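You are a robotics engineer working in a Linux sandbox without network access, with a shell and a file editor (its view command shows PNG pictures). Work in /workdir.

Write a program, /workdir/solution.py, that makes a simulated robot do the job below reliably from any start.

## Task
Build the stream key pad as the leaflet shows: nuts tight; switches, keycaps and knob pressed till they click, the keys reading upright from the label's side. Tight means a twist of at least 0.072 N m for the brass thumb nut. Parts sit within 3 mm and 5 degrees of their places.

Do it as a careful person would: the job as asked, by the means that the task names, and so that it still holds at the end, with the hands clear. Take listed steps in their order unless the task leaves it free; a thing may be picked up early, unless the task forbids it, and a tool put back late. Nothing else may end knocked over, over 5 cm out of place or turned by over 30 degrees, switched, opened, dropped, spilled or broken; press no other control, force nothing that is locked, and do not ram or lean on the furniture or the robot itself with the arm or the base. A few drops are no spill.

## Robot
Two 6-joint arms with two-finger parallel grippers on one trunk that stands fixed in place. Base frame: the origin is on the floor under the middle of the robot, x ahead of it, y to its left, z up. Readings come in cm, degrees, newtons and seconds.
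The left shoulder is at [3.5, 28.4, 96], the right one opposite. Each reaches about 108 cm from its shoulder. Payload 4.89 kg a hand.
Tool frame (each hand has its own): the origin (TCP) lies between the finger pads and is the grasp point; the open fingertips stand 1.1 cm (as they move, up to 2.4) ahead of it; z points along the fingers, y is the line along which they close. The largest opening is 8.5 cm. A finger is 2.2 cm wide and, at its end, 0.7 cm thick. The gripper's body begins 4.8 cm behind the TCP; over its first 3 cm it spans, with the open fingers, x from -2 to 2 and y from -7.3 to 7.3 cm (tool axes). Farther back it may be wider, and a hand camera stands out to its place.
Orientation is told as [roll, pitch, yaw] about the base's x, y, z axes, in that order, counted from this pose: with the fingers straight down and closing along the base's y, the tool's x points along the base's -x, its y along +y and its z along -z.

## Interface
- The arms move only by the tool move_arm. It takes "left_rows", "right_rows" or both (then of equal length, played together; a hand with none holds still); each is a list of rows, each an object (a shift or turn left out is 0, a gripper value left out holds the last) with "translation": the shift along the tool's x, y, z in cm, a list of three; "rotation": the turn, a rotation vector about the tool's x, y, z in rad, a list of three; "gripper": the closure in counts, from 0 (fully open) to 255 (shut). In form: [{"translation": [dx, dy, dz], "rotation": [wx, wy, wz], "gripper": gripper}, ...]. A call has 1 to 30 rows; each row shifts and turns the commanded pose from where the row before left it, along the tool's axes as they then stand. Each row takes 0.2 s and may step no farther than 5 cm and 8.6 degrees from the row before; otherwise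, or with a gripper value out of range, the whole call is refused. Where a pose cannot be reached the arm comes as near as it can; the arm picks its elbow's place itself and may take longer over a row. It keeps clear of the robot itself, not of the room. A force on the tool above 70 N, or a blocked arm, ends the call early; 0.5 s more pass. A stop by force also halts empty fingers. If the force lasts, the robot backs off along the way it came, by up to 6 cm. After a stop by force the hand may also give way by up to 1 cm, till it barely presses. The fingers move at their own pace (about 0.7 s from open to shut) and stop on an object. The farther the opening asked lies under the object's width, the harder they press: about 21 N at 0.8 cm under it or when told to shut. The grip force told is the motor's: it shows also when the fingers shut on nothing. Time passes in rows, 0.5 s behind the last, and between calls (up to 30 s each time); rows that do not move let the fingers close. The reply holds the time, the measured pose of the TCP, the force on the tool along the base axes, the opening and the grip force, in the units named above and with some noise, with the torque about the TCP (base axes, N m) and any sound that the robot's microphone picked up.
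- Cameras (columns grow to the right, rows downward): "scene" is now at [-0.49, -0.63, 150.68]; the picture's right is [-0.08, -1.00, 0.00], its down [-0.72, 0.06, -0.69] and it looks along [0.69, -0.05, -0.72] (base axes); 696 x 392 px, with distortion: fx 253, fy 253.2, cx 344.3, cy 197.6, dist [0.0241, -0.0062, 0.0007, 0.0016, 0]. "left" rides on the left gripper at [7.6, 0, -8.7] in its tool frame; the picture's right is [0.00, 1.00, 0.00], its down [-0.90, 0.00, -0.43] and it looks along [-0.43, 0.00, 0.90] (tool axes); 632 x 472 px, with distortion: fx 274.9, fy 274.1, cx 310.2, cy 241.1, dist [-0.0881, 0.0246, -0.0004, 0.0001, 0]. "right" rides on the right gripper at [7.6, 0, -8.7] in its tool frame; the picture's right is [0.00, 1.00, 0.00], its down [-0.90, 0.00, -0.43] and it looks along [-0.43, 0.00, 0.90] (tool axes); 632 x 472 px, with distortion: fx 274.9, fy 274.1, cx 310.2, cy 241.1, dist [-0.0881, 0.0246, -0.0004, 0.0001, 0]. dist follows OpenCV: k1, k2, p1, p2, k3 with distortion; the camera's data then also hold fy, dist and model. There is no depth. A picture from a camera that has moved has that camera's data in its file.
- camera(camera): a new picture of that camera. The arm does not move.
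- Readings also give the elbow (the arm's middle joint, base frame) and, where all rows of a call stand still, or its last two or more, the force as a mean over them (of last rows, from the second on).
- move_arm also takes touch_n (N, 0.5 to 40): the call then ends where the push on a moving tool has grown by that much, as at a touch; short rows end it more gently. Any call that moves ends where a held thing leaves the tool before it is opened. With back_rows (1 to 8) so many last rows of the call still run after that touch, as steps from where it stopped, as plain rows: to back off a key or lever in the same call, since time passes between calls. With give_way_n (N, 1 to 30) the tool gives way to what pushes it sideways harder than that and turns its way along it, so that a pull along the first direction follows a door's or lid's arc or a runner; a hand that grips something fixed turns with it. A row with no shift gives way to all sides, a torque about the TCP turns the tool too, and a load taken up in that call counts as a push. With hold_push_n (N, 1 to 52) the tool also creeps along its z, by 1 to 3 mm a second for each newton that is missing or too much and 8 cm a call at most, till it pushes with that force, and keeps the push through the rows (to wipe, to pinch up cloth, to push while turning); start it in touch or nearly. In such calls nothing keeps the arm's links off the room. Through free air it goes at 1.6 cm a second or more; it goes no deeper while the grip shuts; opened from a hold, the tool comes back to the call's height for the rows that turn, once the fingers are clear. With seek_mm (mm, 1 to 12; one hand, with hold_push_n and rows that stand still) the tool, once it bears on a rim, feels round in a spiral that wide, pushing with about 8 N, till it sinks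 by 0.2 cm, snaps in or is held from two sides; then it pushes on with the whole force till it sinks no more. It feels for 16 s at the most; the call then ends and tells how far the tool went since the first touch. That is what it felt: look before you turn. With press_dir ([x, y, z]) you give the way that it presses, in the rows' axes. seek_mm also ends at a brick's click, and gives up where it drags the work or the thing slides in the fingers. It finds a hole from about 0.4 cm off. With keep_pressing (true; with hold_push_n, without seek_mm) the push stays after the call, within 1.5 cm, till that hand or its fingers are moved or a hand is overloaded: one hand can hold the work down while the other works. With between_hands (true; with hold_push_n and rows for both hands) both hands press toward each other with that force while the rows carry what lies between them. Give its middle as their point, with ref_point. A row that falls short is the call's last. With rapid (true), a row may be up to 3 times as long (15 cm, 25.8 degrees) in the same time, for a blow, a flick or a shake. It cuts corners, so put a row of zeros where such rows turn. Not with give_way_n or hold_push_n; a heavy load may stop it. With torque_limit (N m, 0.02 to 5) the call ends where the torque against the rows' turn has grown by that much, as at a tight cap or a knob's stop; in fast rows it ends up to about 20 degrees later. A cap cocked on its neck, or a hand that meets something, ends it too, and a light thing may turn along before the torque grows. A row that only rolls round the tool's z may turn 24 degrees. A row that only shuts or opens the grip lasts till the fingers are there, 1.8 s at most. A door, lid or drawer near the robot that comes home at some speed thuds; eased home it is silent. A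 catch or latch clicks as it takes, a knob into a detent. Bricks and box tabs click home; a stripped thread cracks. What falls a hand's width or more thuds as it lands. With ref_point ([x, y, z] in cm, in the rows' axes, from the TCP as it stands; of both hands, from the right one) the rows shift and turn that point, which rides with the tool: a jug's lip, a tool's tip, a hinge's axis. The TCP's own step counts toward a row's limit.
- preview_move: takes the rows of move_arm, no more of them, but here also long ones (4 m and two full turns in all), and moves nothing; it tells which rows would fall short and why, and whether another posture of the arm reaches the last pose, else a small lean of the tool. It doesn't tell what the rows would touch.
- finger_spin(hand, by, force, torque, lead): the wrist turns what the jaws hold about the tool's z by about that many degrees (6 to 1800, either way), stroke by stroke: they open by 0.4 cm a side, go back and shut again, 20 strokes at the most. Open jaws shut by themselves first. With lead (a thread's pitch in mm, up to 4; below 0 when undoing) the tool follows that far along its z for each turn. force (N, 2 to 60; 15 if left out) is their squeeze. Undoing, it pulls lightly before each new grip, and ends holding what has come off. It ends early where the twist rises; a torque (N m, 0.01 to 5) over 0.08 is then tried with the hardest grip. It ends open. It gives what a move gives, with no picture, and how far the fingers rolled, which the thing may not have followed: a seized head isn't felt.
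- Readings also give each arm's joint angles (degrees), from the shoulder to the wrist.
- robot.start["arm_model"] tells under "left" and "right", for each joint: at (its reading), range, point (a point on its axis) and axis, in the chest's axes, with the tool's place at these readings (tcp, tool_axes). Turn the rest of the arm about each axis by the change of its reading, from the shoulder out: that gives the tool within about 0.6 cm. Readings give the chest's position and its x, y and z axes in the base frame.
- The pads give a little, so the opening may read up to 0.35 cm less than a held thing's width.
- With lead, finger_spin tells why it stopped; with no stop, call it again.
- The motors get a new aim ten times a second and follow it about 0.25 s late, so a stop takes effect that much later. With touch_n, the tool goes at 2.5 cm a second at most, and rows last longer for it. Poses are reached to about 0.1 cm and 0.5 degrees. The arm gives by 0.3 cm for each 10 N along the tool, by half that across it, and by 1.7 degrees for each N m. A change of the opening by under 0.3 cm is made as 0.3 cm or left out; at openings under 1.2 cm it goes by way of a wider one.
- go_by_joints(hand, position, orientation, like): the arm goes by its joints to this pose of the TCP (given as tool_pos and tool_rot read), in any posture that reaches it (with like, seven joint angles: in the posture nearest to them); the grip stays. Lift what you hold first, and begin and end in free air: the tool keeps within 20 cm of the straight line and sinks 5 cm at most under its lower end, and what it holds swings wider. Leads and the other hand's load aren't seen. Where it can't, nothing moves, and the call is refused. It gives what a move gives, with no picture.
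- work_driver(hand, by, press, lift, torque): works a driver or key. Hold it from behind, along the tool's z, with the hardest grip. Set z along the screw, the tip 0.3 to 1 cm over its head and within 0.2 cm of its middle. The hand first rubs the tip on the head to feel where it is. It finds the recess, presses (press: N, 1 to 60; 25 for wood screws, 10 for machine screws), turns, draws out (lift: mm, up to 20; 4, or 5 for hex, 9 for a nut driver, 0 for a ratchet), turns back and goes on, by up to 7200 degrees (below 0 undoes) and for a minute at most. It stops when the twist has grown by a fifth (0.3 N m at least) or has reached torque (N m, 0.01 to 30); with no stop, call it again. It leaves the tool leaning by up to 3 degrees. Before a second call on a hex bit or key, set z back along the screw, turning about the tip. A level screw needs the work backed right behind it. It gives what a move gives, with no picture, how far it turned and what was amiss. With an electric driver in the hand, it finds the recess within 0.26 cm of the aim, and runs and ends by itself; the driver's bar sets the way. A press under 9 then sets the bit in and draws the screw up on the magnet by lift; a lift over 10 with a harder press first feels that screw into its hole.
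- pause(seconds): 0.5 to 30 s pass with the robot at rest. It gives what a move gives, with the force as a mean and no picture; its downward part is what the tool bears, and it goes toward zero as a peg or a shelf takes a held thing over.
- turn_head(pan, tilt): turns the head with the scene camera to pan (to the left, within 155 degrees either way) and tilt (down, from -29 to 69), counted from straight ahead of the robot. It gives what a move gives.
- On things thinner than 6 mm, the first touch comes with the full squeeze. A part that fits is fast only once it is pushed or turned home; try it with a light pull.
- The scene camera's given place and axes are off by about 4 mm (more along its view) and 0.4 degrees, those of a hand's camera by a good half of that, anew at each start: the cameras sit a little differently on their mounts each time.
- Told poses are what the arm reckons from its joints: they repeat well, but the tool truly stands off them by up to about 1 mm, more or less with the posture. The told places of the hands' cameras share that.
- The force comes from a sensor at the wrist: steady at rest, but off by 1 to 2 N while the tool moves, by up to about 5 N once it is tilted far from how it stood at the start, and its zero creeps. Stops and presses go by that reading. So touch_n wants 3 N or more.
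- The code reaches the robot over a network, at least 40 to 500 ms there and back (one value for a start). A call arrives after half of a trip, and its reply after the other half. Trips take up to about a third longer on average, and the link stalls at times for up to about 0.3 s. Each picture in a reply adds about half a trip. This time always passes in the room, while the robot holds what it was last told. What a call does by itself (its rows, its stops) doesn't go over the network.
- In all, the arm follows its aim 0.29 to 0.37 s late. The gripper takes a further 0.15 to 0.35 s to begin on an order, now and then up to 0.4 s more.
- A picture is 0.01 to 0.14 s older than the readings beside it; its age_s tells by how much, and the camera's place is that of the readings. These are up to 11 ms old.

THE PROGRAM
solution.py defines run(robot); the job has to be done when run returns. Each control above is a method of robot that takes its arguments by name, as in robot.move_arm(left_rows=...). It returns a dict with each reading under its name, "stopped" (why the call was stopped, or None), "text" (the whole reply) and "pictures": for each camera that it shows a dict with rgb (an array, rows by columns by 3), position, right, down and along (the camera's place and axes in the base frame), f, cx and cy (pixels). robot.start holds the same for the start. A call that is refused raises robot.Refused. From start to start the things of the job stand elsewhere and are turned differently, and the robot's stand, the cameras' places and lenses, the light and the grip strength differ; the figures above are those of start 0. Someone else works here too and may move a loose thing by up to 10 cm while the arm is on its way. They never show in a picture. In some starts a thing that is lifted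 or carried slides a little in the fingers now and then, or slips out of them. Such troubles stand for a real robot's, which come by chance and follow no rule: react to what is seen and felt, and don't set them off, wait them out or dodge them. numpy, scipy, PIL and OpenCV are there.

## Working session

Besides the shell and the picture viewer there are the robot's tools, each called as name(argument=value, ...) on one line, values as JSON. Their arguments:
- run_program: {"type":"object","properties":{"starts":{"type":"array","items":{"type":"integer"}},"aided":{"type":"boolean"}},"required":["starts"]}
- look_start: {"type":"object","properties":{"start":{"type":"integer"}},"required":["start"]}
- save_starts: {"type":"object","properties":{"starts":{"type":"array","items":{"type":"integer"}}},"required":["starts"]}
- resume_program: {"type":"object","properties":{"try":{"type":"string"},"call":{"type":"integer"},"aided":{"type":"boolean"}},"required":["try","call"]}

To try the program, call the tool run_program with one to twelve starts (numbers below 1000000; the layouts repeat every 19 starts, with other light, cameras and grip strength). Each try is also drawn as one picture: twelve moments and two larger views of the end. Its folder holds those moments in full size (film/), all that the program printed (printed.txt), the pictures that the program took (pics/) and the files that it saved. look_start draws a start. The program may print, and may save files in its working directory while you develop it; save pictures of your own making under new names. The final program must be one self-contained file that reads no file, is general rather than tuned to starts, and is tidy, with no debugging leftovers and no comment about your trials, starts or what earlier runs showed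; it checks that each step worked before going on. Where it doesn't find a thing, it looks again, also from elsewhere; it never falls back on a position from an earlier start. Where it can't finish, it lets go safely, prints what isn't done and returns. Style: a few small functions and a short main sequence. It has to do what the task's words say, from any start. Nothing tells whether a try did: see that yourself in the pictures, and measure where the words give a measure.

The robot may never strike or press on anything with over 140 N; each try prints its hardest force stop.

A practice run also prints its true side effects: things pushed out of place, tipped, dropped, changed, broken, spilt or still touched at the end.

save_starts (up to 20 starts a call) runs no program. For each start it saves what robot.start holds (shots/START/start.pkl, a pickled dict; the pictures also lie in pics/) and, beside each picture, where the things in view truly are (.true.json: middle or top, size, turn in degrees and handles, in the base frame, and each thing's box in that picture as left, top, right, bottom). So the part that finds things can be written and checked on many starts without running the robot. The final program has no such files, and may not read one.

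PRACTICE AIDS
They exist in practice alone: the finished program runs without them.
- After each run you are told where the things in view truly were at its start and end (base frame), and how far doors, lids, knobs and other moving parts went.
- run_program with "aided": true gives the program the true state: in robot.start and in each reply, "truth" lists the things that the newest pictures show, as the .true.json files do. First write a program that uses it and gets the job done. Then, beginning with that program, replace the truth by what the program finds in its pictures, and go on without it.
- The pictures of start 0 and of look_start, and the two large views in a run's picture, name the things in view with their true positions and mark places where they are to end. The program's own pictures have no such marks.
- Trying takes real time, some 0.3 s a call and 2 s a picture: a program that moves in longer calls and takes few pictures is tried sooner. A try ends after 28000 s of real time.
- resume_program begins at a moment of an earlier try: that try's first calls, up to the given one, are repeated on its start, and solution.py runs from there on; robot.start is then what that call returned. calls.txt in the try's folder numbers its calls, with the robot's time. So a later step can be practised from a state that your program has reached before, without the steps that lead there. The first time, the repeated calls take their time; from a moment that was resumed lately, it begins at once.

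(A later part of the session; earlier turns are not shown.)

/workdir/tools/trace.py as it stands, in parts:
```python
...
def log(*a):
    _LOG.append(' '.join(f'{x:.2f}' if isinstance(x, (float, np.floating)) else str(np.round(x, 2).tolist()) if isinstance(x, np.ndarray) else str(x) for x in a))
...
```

```bash
cd /workdir && grep -nE 'STEP|small|grasp|TROUBLE|held|sits|^top|pressed|pushed|sought|clicked' runs/021_start122/log.txt | cut -c1-200 | sed -n '/STEP 6/,$p' | head -70; grep -n -B8 'has slipped' runs/021_start122/log.txt | cut -c1-250
```

```text
339:STEP 6 red switch call 282 clock 802.40
348:  small red switch [72.99, -17.41, 72.77] y-67.5 t0.0 0.82
349:grasp red switch right [72.99, -17.41, 72.77] y-67.5 t0.0 cost 0.22 open 2.90 turn 90 [0.0, 0.0, 3.06, 0.0, -0.0, 90.01]
358:  #299 835.8 r  [79.8,6.58,80.18] [-0.1,0.0,-32.0] F[0.4,0.0,0.5] Tz0.0 w0.68 0.1 stopped in row 4 (right hand): the held thing left the tool; the commanded pose is now the measured one
359:TROUBLE Failed('the red switch has slipped out of the fingers')
386:sits red switch [0.18, 0.02, 0.25, 0.0, 0.0, -0.13] 0.34 0.36 1
392:sits red switch [0.06, 0.09, -0.02, 0.0, -0.0, -1.49] 0.43 0.27 1
395:top 0.51
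397:pressed 0.32
400:TROUBLE Failed('the red switch does not go home')
428:sits red switch [0.2, 0.02, 0.29, -0.0, 0.0, 0.68] 0.37 0.38 1
434:sits red switch [0.04, 0.07, -0.06, 0.0, -0.0, -1.69] 0.45 0.28 1
437:top 0.53
439:pressed 0.31
442:TROUBLE Failed('the red switch does not go home')
470:sits red switch [0.16, 0.02, 0.22, -0.0, 0.0, -2.29] 0.36 0.37 1
476:sits red switch [0.03, 0.08, -0.06, 0.0, -0.0, -1.03] 0.44 0.26 1
479:top 0.51
481:pressed 0.30
484:TROUBLE Failed('the red switch does not go home')
512:sits red switch [0.08, 0.07, 0.03, -0.0, 0.0, -3.73] 0.35 0.39 1
518:sits red switch [0.03, 0.08, -0.1, 0.0, 0.0, -1.2] 0.47 0.27 1
521:top 0.52
523:pressed 0.29
526:TROUBLE Failed('the red switch does not go home')
554:sits red switch [0.18, 0.02, 0.27, -0.0, 0.0, 0.13] 0.35 0.35 1
560:sits red switch [0.04, 0.09, -0.08, 0.0, 0.0, -1.43] 0.46 0.29 1
563:top 0.51
565:pressed 0.28
568:TROUBLE Failed('the red switch does not go home')
596:sits red switch [0.12, 0.02, 0.23, -0.0, 0.0, -0.26] 0.36 0.37 1
602:sits red switch [0.02, 0.08, -0.08, 0.0, 0.0, -1.17] 0.47 0.28 1
605:top 0.51
607:pressed 0.27
610:STEP 7 blue switch call 508 clock 1127.70
619:  small blue switch [76.83, -27.75, 72.14] y178.2 t0.0 0.60
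620:  small nut [76.85, -27.84, 73.1] y0.0 t0.0 0.00
621:  small knob [76.85, -27.84, 73.1] y0.0 t0.0 0.00
622:  small red switch [76.85, -27.84, 73.1] y0.0 t0.0 0.00
623:  small yellow switch [76.85, -27.84, 73.1] y0.0 t0.0 0.00
624:  small red keycap [76.85, -27.84, 73.1] y0.0 t0.0 0.00
625:  small blue keycap [76.76, -27.46, 72.62] y90.1 t35.6 0.96
632:  small blue switch [68.76, -31.36, 72.03] y-25.8 t0.0 0.81
633:  small nut [68.82, -31.33, 73.1] y0.0 t0.0 0.00
634:  small knob [68.82, -31.33, 73.1] y0.0 t0.0 0.00
635:  small red switch [68.82, -31.33, 73.1] y0.0 t0.0 0.00
636:  small yellow switch [68.82, -31.33, 73.1] y0.0 t0.0 0.00
637:  small red keycap [68.82, -31.33, 73.1] y0.0 t0.0 0.00
638:  small blue keycap [68.54, -31.71, 72.6] y150.1 t91.3 0.64
639:  small yellow keycap [68.82, -31.33, 73.1] y0.0 t0.0 0.00
640:grasp blue switch right [68.76, -31.36, 72.03] y-25.8 t0.0 cost 0.25 open 2.90 turn 180 [-0.0, 0.0, 3.06, 0.0, -0.0, 0.0]
654:held [-0.0, -0.0, -0.0, 0.0, 1.19, -0.0] 0.92 1.48
659:pushed -0.03
661:clicked True -0.15
671:sits blue switch [0.04, 0.04, 0.03, 0.0, -0.0, -0.72] 0.82 0.84 1
672:STEP 8 yellow switch call 546 clock 1193.90
679:  small yellow switch [61.76, -7.38, 72.73] y-121.1 t0.0 0.84
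680:grasp yellow switch right [61.76, -7.38, 72.73] y-121.1 t0.0 cost 0.33 open 2.90 turn 0 [-0.0, 0.0, 3.06, 0.0, -0.0, 180.01]
694:held [-0.01, -0.0, -0.0, 0.0, 1.91, -0.0] 0.95 1.44
699:pushed 0.04
701:clicked False 0.02
711:sits yellow switch [0.02, 0.02, 0.02, 0.0, -0.0, -0.99] 0.86 0.86 1
714:top 0.08
716:pressed -0.00
719:STEP 9 red keycap call 581 clock 1251.60
726:  small red keycap [78.92, -11.71, 72.79] y57.2 t0.0 1.03
727:grasp red keycap right [78.92, -11.71, 72.79] y57.2 t0.0 cost 1.25 open 3.12 turn 0 [0.0, -0.0, 2.55, 0.0, -0.0, 0.0]
742:held [0.02, 0.0, -0.0, 0.0, -1.67, 0.0] 0.93 1.71
748:pushed 0.83
750:sought [-0.13, -0.06, -0.64, -0.1, 0.1, -1.2]
351-  #292 825.0 r  [73.03,-17.27,77.73] [-0.2,0.1,22.5] F[0.1,0.3,0.6] Tz-0.01 w2.96 0.0 
352-  #293 827.2 r {'touch_n': 4} [73.04,-17.29,75.7] [0.3,-0.1,22.5] F[0.0,0.0,0.6] Tz-0.01 w2.96 0.0 
353-  #294 828.8 r  [73.05,-17.29,75.7] [0.3,-0.1,22.5] F[-0.1,0.3,0.6] Tz-0.01 w1.48 16.3 
354-  #295 829.8 r  [73.05,-17.29,75.7] [0.3,-0.1,22.5] F[-0.1,0.4,0.8] Tz0.0 w1.48 15.7 
355-  #296 831.5 r  [72.99,-17.27,80.17] [0.3,-0.1,22.5] F[0.2,0.0,0.5] Tz-0.05 w1.48 15.9 
356-  #297 834.2 r  [74.56,-1.83,80.19] [0.1,0.0,-31.8] F[-0.1,-0.4,-0.1] Tz-0.02 w1.48 15.9 
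357-  #298 shot 101
358-  #299 835.8 r  [79.8,6.58,80.18] [-0.1,0.0,-32.0] F[0.4,0.0,0.5] Tz0.0 w0.68 0.1 stopped in row 4 (right hand): the held thing left the tool; the commanded pose is now the measured one
359:TROUBLE Failed('the red switch has slipped out of the fingers')
```

```bash
cd /workdir && python3 tools/at.py 2.4 200,120,420,330 3 '021_start122:sits red switch:0:1' '021_start122:sits red switch:0:0' '021_start122:sits red switch:1:1' '021_start122:sits red switch:1:0' '021_start115:small nut .103.87:0:1' '021_start115:small nut .103.87:0:0'
```

```text
(no output)
```

View /workdir/scratch/a.png

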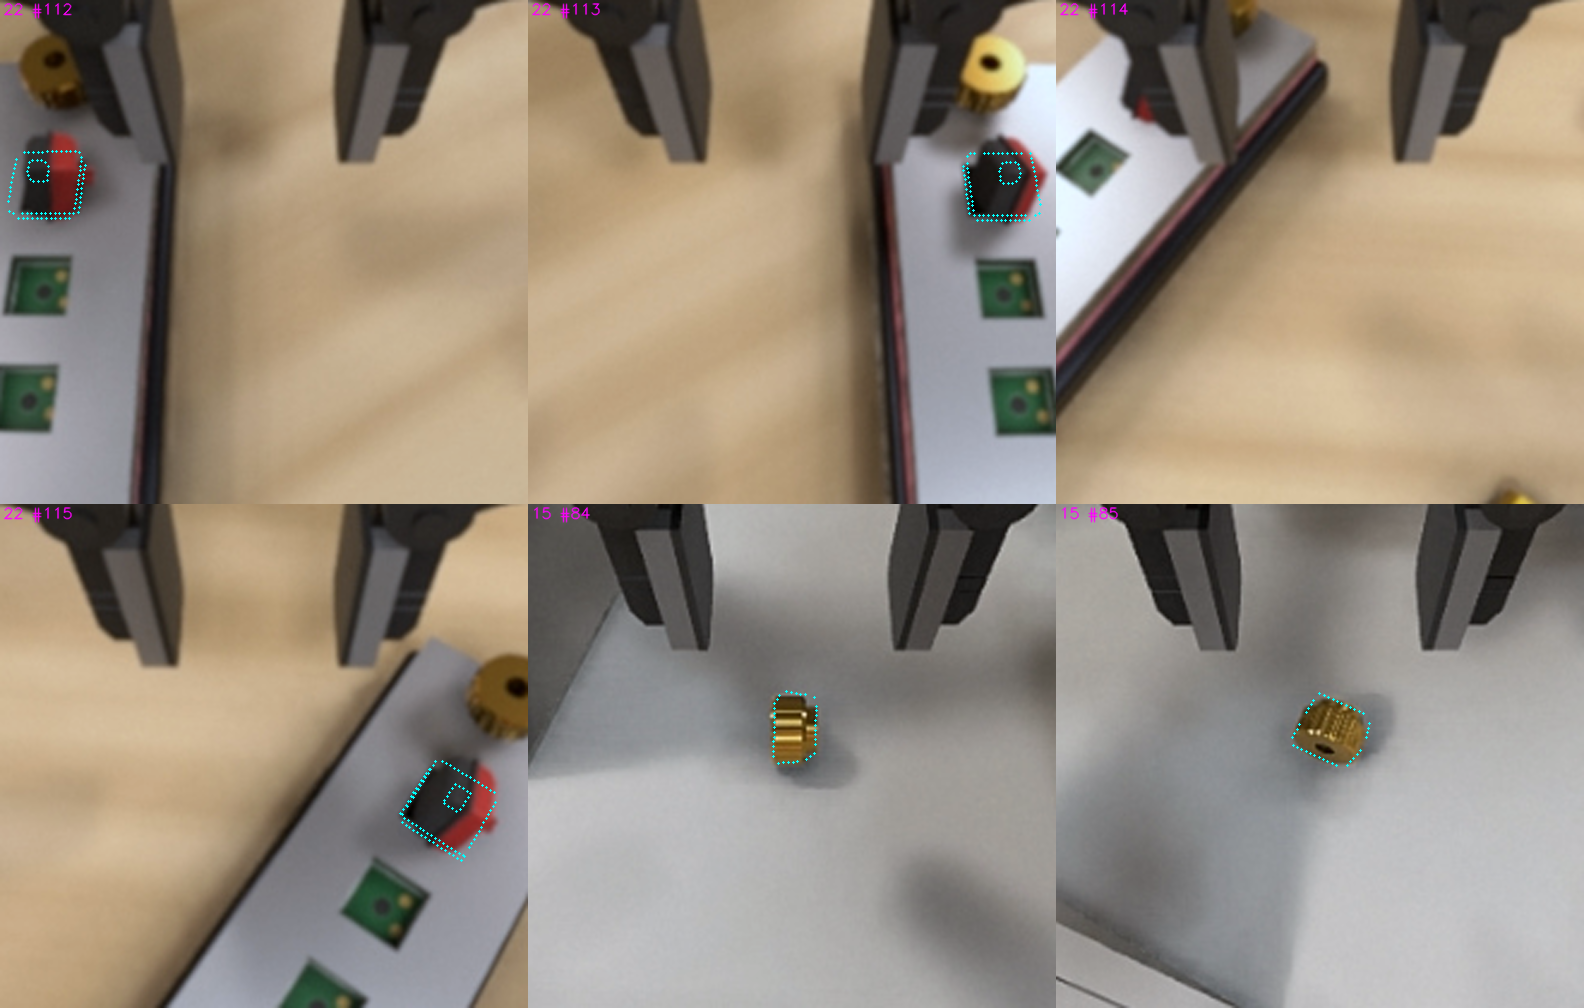

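```bash
cd /workdir && cat > scratch/t73.py <<'EOF'
import re,glob,collections,numpy as np
D=collections.defaultdict(list)
for f in sorted(glob.glob('/workdir/runs/0[12]*/log.txt')):
    run=f.split('/')[-2]
    if int(run[:3])<13: continue
    for l in open(f):
        m=re.match(r'sits (.*?) \[(.*)\] (\S+) (\S+) (\S+)$',l)
        if m: D[m[1].split()[-1]].append((float(m[3]),float(m[4]),float(m[5]),run,m[1],m[2]))
for k,v in D.items():
    print(k,len(v),'share',np.percentile([x[0] for x in v if x[0]>0.4],[5,25,50]),'match',np.percentile([x[1] for x in v if x[0]>0.4],[5,25,50]))
    for x in sorted(v,key=lambda x:x[0]+x[1]):
        if 0.55<x[0]+x[1]<1.4 : print('   ',x)
EOF
python3 scratch/t73.py | cut -c1-150
```

```text
nut 92 share [0.646 0.785 0.86 ] match [0.84 0.87 0.89]
switch 77 share [0.4645 0.67   0.755 ] match [0.27 0.78 0.82]
    (0.67, 0.0, 1.0, '021_start123', 'yellow switch', '0.32, 0.04, -0.92, 0.0, -0.0, -0.09')
    (0.34, 0.36, 1.0, '021_start122', 'red switch', '0.18, 0.02, 0.25, 0.0, 0.0, -0.13')
    (0.43, 0.27, 1.0, '021_start122', 'red switch', '0.06, 0.09, -0.02, 0.0, -0.0, -1.49')
    (0.44, 0.26, 1.0, '021_start122', 'red switch', '0.03, 0.08, -0.06, 0.0, -0.0, -1.03')
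    (0.35, 0.35, 1.0, '021_start122', 'red switch', '0.18, 0.02, 0.27, -0.0, 0.0, 0.13')
    (0.45, 0.28, 1.0, '021_start122', 'red switch', '0.04, 0.07, -0.06, 0.0, -0.0, -1.69')
    (0.36, 0.37, 1.0, '021_start122', 'red switch', '0.16, 0.02, 0.22, -0.0, 0.0, -2.29')
    (0.36, 0.37, 1.0, '021_start122', 'red switch', '0.12, 0.02, 0.23, -0.0, 0.0, -0.26')
    (0.35, 0.39, 1.0, '021_start122', 'red switch', '0.08, 0.07, 0.03, -0.0, 0.0, -3.73')
    (0.47, 0.27, 1.0, '021_start122', 'red switch', '0.03, 0.08, -0.1, 0.0, 0.0, -1.2')
    (0.37, 0.38, 1.0, '021_start122', 'red switch', '0.2, 0.02, 0.29, -0.0, 0.0, 0.68')
    (0.46, 0.29, 1.0, '021_start122', 'red switch', '0.04, 0.09, -0.08, 0.0, 0.0, -1.43')
    (0.47, 0.28, 1.0, '021_start122', 'red switch', '0.02, 0.08, -0.08, 0.0, 0.0, -1.17')
    (0.6, 0.78, 1.0, '014_start79', 'red switch', '-0.01, 0.0, -0.06, 0.0, -0.0, 0.09')
    (0.6, 0.78, 1.0, '014_start88', 'red switch', '0.03, -0.02, -0.11, -0.0, 0.0, 0.4')
keycap 92 share [0.76 0.91 0.95] match [0.39 0.65 0.88]
    (0.88, 0.31, 0.88, '014_start88', 'red keycap', '0.2, -0.02, -0.02, 0.0, 0.0, -0.11')
    (0.81, 0.39, 0.9, '014_start79', 'red keycap', '-0.05, -0.0, 0.02, -0.0, -0.0, 0.06')
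    (0.87, 0.44, 0.92, '021_start124', 'red keycap', '-0.06, 0.0, 0.02, -0.0, 0.0, 0.6')
    (0.96, 0.37, 0.92, '014_start85', 'red keycap', '0.07, -0.06, 0.09, -0.0, -0.0, 0.63')
    (0.97, 0.4, 0.94, '021_start117', 'blue keycap', '-0.02, -0.0, 0.04, 0.0, 0.0, -0.25')
    (0.86, 0.51, 0.91, '021_start125', 'red keycap', '-0.05, 0.0, 0.02, 0.0, -0.0, 0.79')
knob 22 share [0.7345 0.8075 0.845 ] match [0.9295 0.94   0.94  ]
    (0.31, 0.6, 1.0, '021_start116', 'knob', '0.01, -0.06, 0.0, -0.0, -0.0, 0.0')
    (0.35, 0.59, 1.0, '021_start116', 'knob', '0.14, 0.01, 0.35, -0.0, -0.0, -0.0')
```

```bash
cd /workdir && cat >> scratch/t73.py <<'EOF'
print()
for k,v in D.items():
    v=[x for x in v if x[0]+x[1]>1.1]
    print(k,'share',sorted(x[0] for x in v)[:6],'match',sorted(x[1] for x in v)[:6],'legend',sorted(x[2] for x in v)[:6])
    print('   z',sorted(eval(x[5])[2] for x in v)[:3],sorted(eval(x[5])[2] for x in v)[-3:])
EOF
python3 scratch/t73.py | tail -8 | cut -c1-220; grep -hE '^(top|pressed|clicked)' runs/021*/log.txt | sort | uniq -c | sort -k2,2 -k3,3 -k4,4n | awk '{printf "%s; ", $0}' | tr -s ' ' | cut -c1-2500
```

```text
nut share [0.58, 0.61, 0.64, 0.64, 0.66, 0.68] match [0.82, 0.83, 0.84, 0.84, 0.84, 0.85] legend [1.0, 1.0, 1.0, 1.0, 1.0, 1.0]
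   z [-0.15, -0.1, -0.09] [-0.04, -0.03, -0.03]
switch share [0.6, 0.6, 0.61, 0.63, 0.63, 0.66] match [0.74, 0.76, 0.77, 0.77, 0.77, 0.77] legend [1.0, 1.0, 1.0, 1.0, 1.0, 1.0]
   z [-0.11, -0.1, -0.08] [0.03, 0.04, 0.04]
keycap share [0.68, 0.72, 0.76, 0.81, 0.81, 0.84] match [0.31, 0.37, 0.39, 0.4, 0.44, 0.51] legend [0.82, 0.83, 0.84, 0.85, 0.85, 0.86]
   z [-0.02, -0.01, -0.0] [0.11, 0.11, 0.12]
knob share [0.63, 0.74, 0.76, 0.77, 0.8, 0.81] match [0.92, 0.93, 0.93, 0.93, 0.94, 0.94] legend [1.0, 1.0, 1.0, 1.0, 1.0, 1.0]
   z [-0.07, -0.07, -0.06] [0.13, 0.14, 0.16]
 1 clicked False -0.12; 1 clicked False -0.10; 1 clicked False -0.09; 1 clicked False -0.06; 1 clicked False -0.05; 1 clicked False -0.03; 2 clicked False -0.01; 1 clicked False 0.02; 1 clicked False 0.05; 1 clicked False 0.06; 2 clicked False 0.08; 1 clicked True -0.15; 1 clicked True -0.10; 2 clicked True -0.09; 1 clicked True -0.07; 2 clicked True -0.06; 3 clicked True -0.05; 2 clicked True -0.04; 4 clicked True -0.03; 2 clicked True -0.02; 4 clicked True -0.01; 1 clicked True 0.00; 3 clicked True -0.00; 5 clicked True 0.01; 3 clicked True 0.02; 4 clicked True 0.03; 2 clicked True 0.05; 1 clicked True 0.06; 4 clicked True 0.07; 1 clicked True 0.08; 4 clicked True 0.09; 3 clicked True 0.12; 1 clicked True 0.13; 1 clicked True 0.14; 1 clicked True 0.16; 1 clicked True 0.17; 1 clicked True 0.20; 1 clicked True 0.21; 1 pressed -0.00; 1 pressed -0.02; 4 pressed -0.04; 1 pressed -0.07; 1 pressed -0.09; 1 pressed 0.01; 1 pressed 0.03; 1 pressed 0.05; 1 pressed 0.10; 1 pressed 0.12; 1 pressed 0.27; 1 pressed 0.28; 1 pressed 0.29; 1 pressed 0.30; 1 pressed 0.31; 1 pressed 0.32; 1 top 0.06; 1 top 0.08; 2 top 0.09; 4 top 0.10; 1 top 0.11; 1 top 0.13; 1 top 0.15; 2 top 0.25; 4 top 0.51; 1 top 0.52; 1 top 0.53; 
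```

```bash
cd /workdir && for s in 114 116 123 124 122; do echo == $s; grep -nE 'small|grasp|long|slide|TROUBLE|STEP' runs/021_start$s/log.txt | grep -B7 -A3 -m5 'TROUBLE' | grep -v ' 0.00$' | cut -c1-170 | head -42; done
```

```text
== 114
461:  small red keycap [64.87, 4.1, 72.69] y56.2 t0.0 1.03
462:grasp red keycap left [64.87, 4.1, 72.69] y56.2 t0.0 cost 0.47 open 3.12 turn 0 [0.0, -0.0, 2.55, 0.0, -0.0, -0.0]
495:STEP 10 blue keycap call 378 clock 965.40
504:  small blue keycap [67.57, -25.13, 72.74] y54.4 t0.0 0.98
505:grasp blue keycap right [67.57, -25.13, 72.74] y54.4 t0.0 cost 0.22 open 3.12 turn 0 [0.0, -0.0, 2.55, 0.0, -0.0, -0.0]
538:STEP 11 yellow keycap call 410 clock 1019.30
546:TROUBLE Failed('the yellow keycap is not where it was seen')
575:  small yellow keycap [75.0, -10.46, 72.72] y48.1 t0.0 1.00
576:grasp yellow keycap right [75.0, -10.46, 72.72] y48.1 t0.0 cost 0.11 open 3.12 turn 0 [0.0, -0.0, 2.55, 0.0, -0.0, 0.0]
609:STEP 12 knob call 468 clock 1107.80
== 116
596:  small yellow keycap [68.65, 11.86, 72.67] y100.1 t0.0 0.99
597:grasp yellow keycap left [68.65, 11.86, 72.67] y100.1 t0.0 cost 0.97 open 3.12 turn 0 [0.0, 0.0, 2.55, 0.0, 0.0, 180.01]
630:STEP 12 knob call 469 clock 1275.30
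639:  small knob [94.24, -4.65, 72.04] y-170.1 t0.0 0.86
640:grasp knob right [94.24, -4.65, 72.04] y-170.1 t0.0 cost 11.40 open 3.54 turn None [0.49, 0.0, 2.62, 23.5, 0.0, 178.47]
661:  small knob [79.53, 1.42, 72.63] y-86.2 t0.0 0.85
662:grasp knob left [79.53, 1.42, 72.63] y-86.2 t0.0 cost 0.43 open 3.54 turn 300 [-0.0, -0.0, 2.69, 0.0, -0.0, 60.0]
668:TROUBLE Failed('the fingers missed the knob')
715:  small knob [78.41, -3.56, 72.73] y71.3 t0.0 0.89
716:grasp knob right [78.41, -3.56, 72.73] y71.3 t0.0 cost 0.09 open 3.54 turn 60 [0.0, 0.0, 2.69, -0.0, -0.0, -60.0]
== 123
321:  small blue keycap [59.28, -14.86, 72.71] y-117.1 t0.0 1.00
328:  small blue switch [63.17, -7.51, 72.65] y27.9 t0.0 0.82
329:grasp blue switch right [63.17, -7.51, 72.65] y27.9 t0.0 cost 0.37 open 2.90 turn 0 [-0.0, -0.0, 3.06, -0.0, -0.0, 0.0]
361:STEP 8 yellow switch call 286 clock 854.20
368:  small yellow switch [67.99, -23.03, 72.65] y-125.5 t0.0 0.87
369:grasp yellow switch right [67.99, -23.03, 72.65] y-125.5 t0.0 cost 0.46 open 2.90 turn 270 [0.0, 0.0, 3.06, 0.0, -0.0, 90.01]
375:TROUBLE Failed('the fingers missed the yellow switch')
419:  small yellow switch [65.08, -17.62, 72.65] y-131.8 t0.0 0.85
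420:grasp yellow switch right [65.08, -17.62, 72.65] y-131.8 t0.0 cost 0.45 open 2.90 turn 180 [-0.0, 0.0, 3.06, 0.0, 0.0, 180.01]
452:STEP 9 red keycap call 359 clock 971.50
== 124
3:STEP 0 foam call 2 clock 0
67:grasp base left [91.96, 9.94, 72.39] y178.4 t1.4 cost 1.64 open 6.95 turn 180 [0.27, 0.0, 2.44, 15.69, -0.0, 179.33]
99:  long foam [89.42, 29.43, 73.39] y-89.4 t0.0 0.88 [0.99, 0.99, 0.99]
100:grasp foam left [89.42, 29.43, 73.39] y-89.4 t0.0 cost 0.92 open 6.16 turn 0 [-0.0, 0.0, 2.11, 0.0, 0.0, 180.01]
128:STEP 1 circuit board call 114 clock 194.60
135:  long circuit board [81.43, 29.45, 73.42] y-89.5 t0.0 0.89 [0.91, 0.92, 0.92]
136:grasp circuit board left [81.43, 29.45, 73.42] y-89.5 t0.0 cost 0.92 open 6.16 turn 0 [-0.0, 0.0, 1.86, 0.0, -0.0, 180.01]
146:TROUBLE Failed('the circuit board has slipped out of the fingers')
184:  long circuit board [73.47, -4.63, 73.78] y-134.8 t26.4 0.84 [0.91, 0.93, 0.91]
185:grasp circuit board right [73.47, -4.63, 73.78] y-134.8 t26.4 cost 4.31 open 2.55 turn 0 [4.1, 0.0, 2.76, 0.0, -0.0, 180.01]
189:TROUBLE Failed('something is in the way of the circuit board')
231:  long circuit board [73.47, -4.63, 73.78] y-134.8 t26.3 0.87 [0.91, 0.93, 0.91]
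232:grasp circuit board right [73.47, -4.63, 73.78] y-134.8 t26.3 cost 8.36 open 2.55 turn 0 [4.1, 0.0, 2.76, 0.0, -0.0, 180.01]
236:TROUBLE Failed('something is in the way of the circuit board')
278:  long circuit board [73.48, -4.64, 73.76] y-134.8 t26.1 0.87 [0.91, 0.93, 0.91]
279:slide circuit board [73.48, -4.64, 73.76] y-134.8 t26.1 cost 12.45 [-3.55, 3.52, -0.0] [76.05, -7.19, 77.03] y-134.8 t180.0
292:  long circuit board [73.06, -4.14, 73.58] y-135.0 t19.6 0.82 [0.92, 0.91, 0.91]
293:grasp circuit board right [73.06, -4.14, 73.58] y-135.0 t19.6 cost 11.77 open 2.55 turn 0 [4.1, 0.0, 2.76, 0.0, -0.0, 180.01]
299:TROUBLE Failed('the fingers missed the circuit board')
341:  long circuit board [73.11, -4.24, 73.56] y-134.6 t20.2 0.80 [0.92, 0.92, 0.91]
342:grasp circuit board right [73.11, -4.24, 73.56] y-134.6 t20.2 cost 16.34 open 2.55 turn 0 [4.1, 0.0, 2.76, 0.0, -0.0, 180.01]
348:TROUBLE Failed('the fingers missed the circuit board')
390:  long circuit board [73.11, -4.29, 73.56] y-134.3 t20.0 0.81 [0.92, 0.93, 0.91]
391:slide circuit board [73.11, -4.29, 73.56] y-134.3 t20.0 cost 16.38 [-3.58, 3.49, -0.0] [77.2, -5.47, 77.03] y-134.3 t180.0
404:  long circuit board [73.14, -4.25, 73.57] y-134.3 t19.9 0.80 [0.92, 0.9, 0.91]
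== 122
214:  small nut [86.36, -12.29, 72.74] y54.0 t0.0 0.94
215:grasp nut right [86.36, -12.29, 72.74] y54.0 t0.0 cost 0.01 open 3.25 turn 280 [0.0, 0.0, 2.65, -0.0, -0.0, -40.0]
244:STEP 4 nut call 202 clock 491.50
258:  small nut [62.26, -6.83, 73.54] y48.2 t120.0 0.41
265:  small nut [66.43, -6.65, 72.46] y-37.0 t69.0 0.47
266:TROUBLE Failed('the nut is not where it was seen')
295:  small nut [84.84, -16.83, 72.7] y53.5 t0.0 0.94
296:grasp nut right [84.84, -16.83, 72.7] y53.5 t0.0 cost 0.00 open 3.25 turn 280 [0.0, 0.0, 2.65, -0.0, -0.0, -40.0]
325:STEP 5 nut call 271 clock 760.10
339:STEP 6 red switch call 282 clock 802.40
348:  small red switch [72.99, -17.41, 72.77] y-67.5 t0.0 0.82
349:grasp red switch right [72.99, -17.41, 72.77] y-67.5 t0.0 cost 0.22 open 2.90 turn 90 [0.0, 0.0, 3.06, 0.0, -0.0, 90.01]
359:TROUBLE Failed('the red switch has slipped out of the fingers')
400:TROUBLE Failed('the red switch does not go home')
442:TROUBLE Failed('the red switch does not go home')
484:TROUBLE Failed('the red switch does not go home')
526:TROUBLE Failed('the red switch does not go home')
568:TROUBLE Failed('the red switch does not go home')
610:STEP 7 blue switch call 508 clock 1127.70
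```

```bash
cd /workdir && cat > scratch/t74.py <<'EOF'
import re,glob,sys
for f in sorted(glob.glob('/workdir/runs/'+sys.argv[1]+'*/log.txt')):
    run=f.split('/')[-2]; steps=open(f).read().split('\nSTEP ')[1:]
    out=[]
    for s in steps:
        n=int(s.split()[0])
        if n<6: continue
        ev=[]
        for l in s.split('\n'):
            if l.startswith('  #') and re.search('snap|click',l):
                m=re.search(r"'hold_push_n': (\d+)",l); ev.append(m[1] if m else 't')
            if l.startswith('pressed'): ev.append('P')
        out.append(','.join(ev) or '-')
    print(run,' | '.join(out))
EOF
python3 scratch/t74.py 021; grep -h -E 'snap|click' runs/021_start119/log.txt | cut -c1-260 | head -12;  grep -h -E 'finger_spin' runs/021_start124/log.txt | cut -c1-330
```

```text
021_start114 15 | 15 | 15 | 15 | 15 | 15 | 32,P
021_start115 
021_start116 15 | 15 | 15 | 15 | 15 | 15 | 32,P
021_start117 15 | 15 | 15 | 15 | 15 | 15 | 32,P
021_start118 15 | 15 | 15 | 15 | 15 | 6 | 32,P
021_start119 t,P | 15 | 15 | 15 | 15 | 15 | 32,P
021_start120 15 | 15 | 15 | 15 | 10 | 15 | 32,P
021_start121 15 | 15 | 15 | 10 | 15 | 15 | 32,P
021_start122 P,P,P,P,P,P | 15 | t,P | -
021_start123 15 | 15 | 10 | 15 | 15 | 15 | 32,P
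021_start124 15 | t,P | 15 | 15 | 15 | 15 | 32,P
021_start125 15 | 15 | 15 | 15 | 15 | 15 | 32,P
clicked False 0.08
  #284 821.9 r  [68.54,3.78,77.65] [-0.1,0.1,-16.1] F[-2.9,-1.4,13.0] Tz0.01 w1.44 25.3 heard: snap
  #318 875.4 r {'hold_push_n': 15} [70.9,3.12,77.68] [0.1,0.2,-16.6] F[-3.3,-2.2,15.1] Tz0.01 w1.44 28.4 heard: snap
clicked True 0.03
  #354 936.9 r {'hold_push_n': 15} [73.35,2.49,77.79] [-0.2,0.0,-16.3] F[-3.0,-2.2,14.5] Tz0.0 w1.44 30.9 heard: snap
clicked True -0.03
  #384 985.6 r {'hold_push_n': 15} [68.5,3.81,78.57] [-0.1,0.0,-15.4] F[-3.3,-1.7,14.4] Tz-0.01 w1.68 25.9 heard: snap
clicked True 0.16
  #414 1036.3 r {'hold_push_n': 15} [70.9,3.13,78.35] [-0.1,-0.3,-16.2] F[-3.3,-2.6,13.8] Tz0.0 w1.76 34.4 heard: snap
clicked True 0.01
  #444 1086.8 r {'hold_push_n': 15} [73.34,2.44,78.46] [0.0,0.1,163.5] F[-3.1,-1.7,14.1] Tz0.0 w1.72 27.7 heard: snap
clicked True 0.09
  #445 780.4 r finger_spin{'by': 1800,'lead': 0.7,'torque': 0.085} [81.07,-2.55,77.89] [-0.4,-0.3,-134.2] F[0.0,-0.2,0.3] Tz0.0 w2.85 0.0 fingers rolled: 1060.0 / strokes: 7
  #446 842.5 r finger_spin{'by': 1800,'lead': 0.7,'torque': 0.085} [81.0,-2.54,77.73] [-0.1,0.1,-134.0] F[1.0,0.4,0.0] Tz-0.03 w2.85 0.1 fingers rolled: 900.0 / strokes: 6
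  #447 877.2 r finger_spin{'by': 1800,'lead': 0.7,'torque': 0.085} [80.98,-2.54,77.68] [0.1,0.2,5.1] F[0.5,0.5,-0.1] Tz-0.01 w2.85 0.0 fingers rolled: 200.0 / strokes: 4 / stopped: the twist at the wrist rose to the torque asked for
  #448 889.9 r finger_spin{'by': 90,'lead': 0.7,'torque': 0.11} [80.97,-2.53,77.65] [0.0,0.2,1.4] F[0.2,0.4,-0.1] Tz-0.02 w2.85 0.0 fingers rolled: 0.0 / strokes: 2 / stopped: the twist at the wrist rose to the torque asked for
  #494 1036.2 l finger_spin{'by': 1800,'lead': 0.7,'torque': 0.085} [70.48,-13.0,77.76] [0.5,-0.5,176.4] F[0.6,0.7,0.0] Tz0.01 w2.88 0.0 fingers rolled: 1050.0 / strokes: 7
  #495 1108.8 l finger_spin{'by': 1800,'lead': 0.7,'torque': 0.085} [70.55,-12.96,77.52] [-0.3,-1.1,-114.1] F[1.8,1.0,0.0] Tz0.0 w2.91 0.0 fingers rolled: 873.0 / strokes: 7
  #496 1123.8 l finger_spin{'by': 1800,'lead': 0.7,'torque': 0.085} [70.47,-12.96,77.52] [0.4,-0.7,-176.9] F[1.5,1.2,-0.1] Tz0.0 w2.82 0.0 fingers rolled: 43.0 / strokes: 2 / stopped: the twist at the wrist rose to the torque asked for
  #497 1148.3 l finger_spin{'by': 90,'lead': 0.7,'torque': 0.11} [70.43,-12.76,77.52] [-0.3,-0.4,-139.2] F[0.8,0.7,0.3] Tz0.0 w2.75 0.1 fingers rolled: 68.0 / strokes: 2 / stopped: the twist at the wrist rose to the torque asked for
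  #511 1186.1 r finger_spin{'by': 1800,'lead': 0.7,'torque': 0.085} [81.15,-2.44,77.88] [-0.1,0.2,25.1] F[0.8,0.1,-0.5] Tz0.0 w2.85 0.0 fingers rolled: 0.0 / strokes: 2 / stopped: the twist at the wrist rose to the torque asked for
  #512 1198.8 r finger_spin{'by': 90,'lead': 0.7,'torque': 0.11} [81.15,-2.45,77.88] [0.0,0.2,20.7] F[0.8,0.0,-0.4] Tz-0.01 w2.85 0.0 fingers rolled: 0.0 / strokes: 2 / stopped: the twist at the wrist rose to the torque asked for
```

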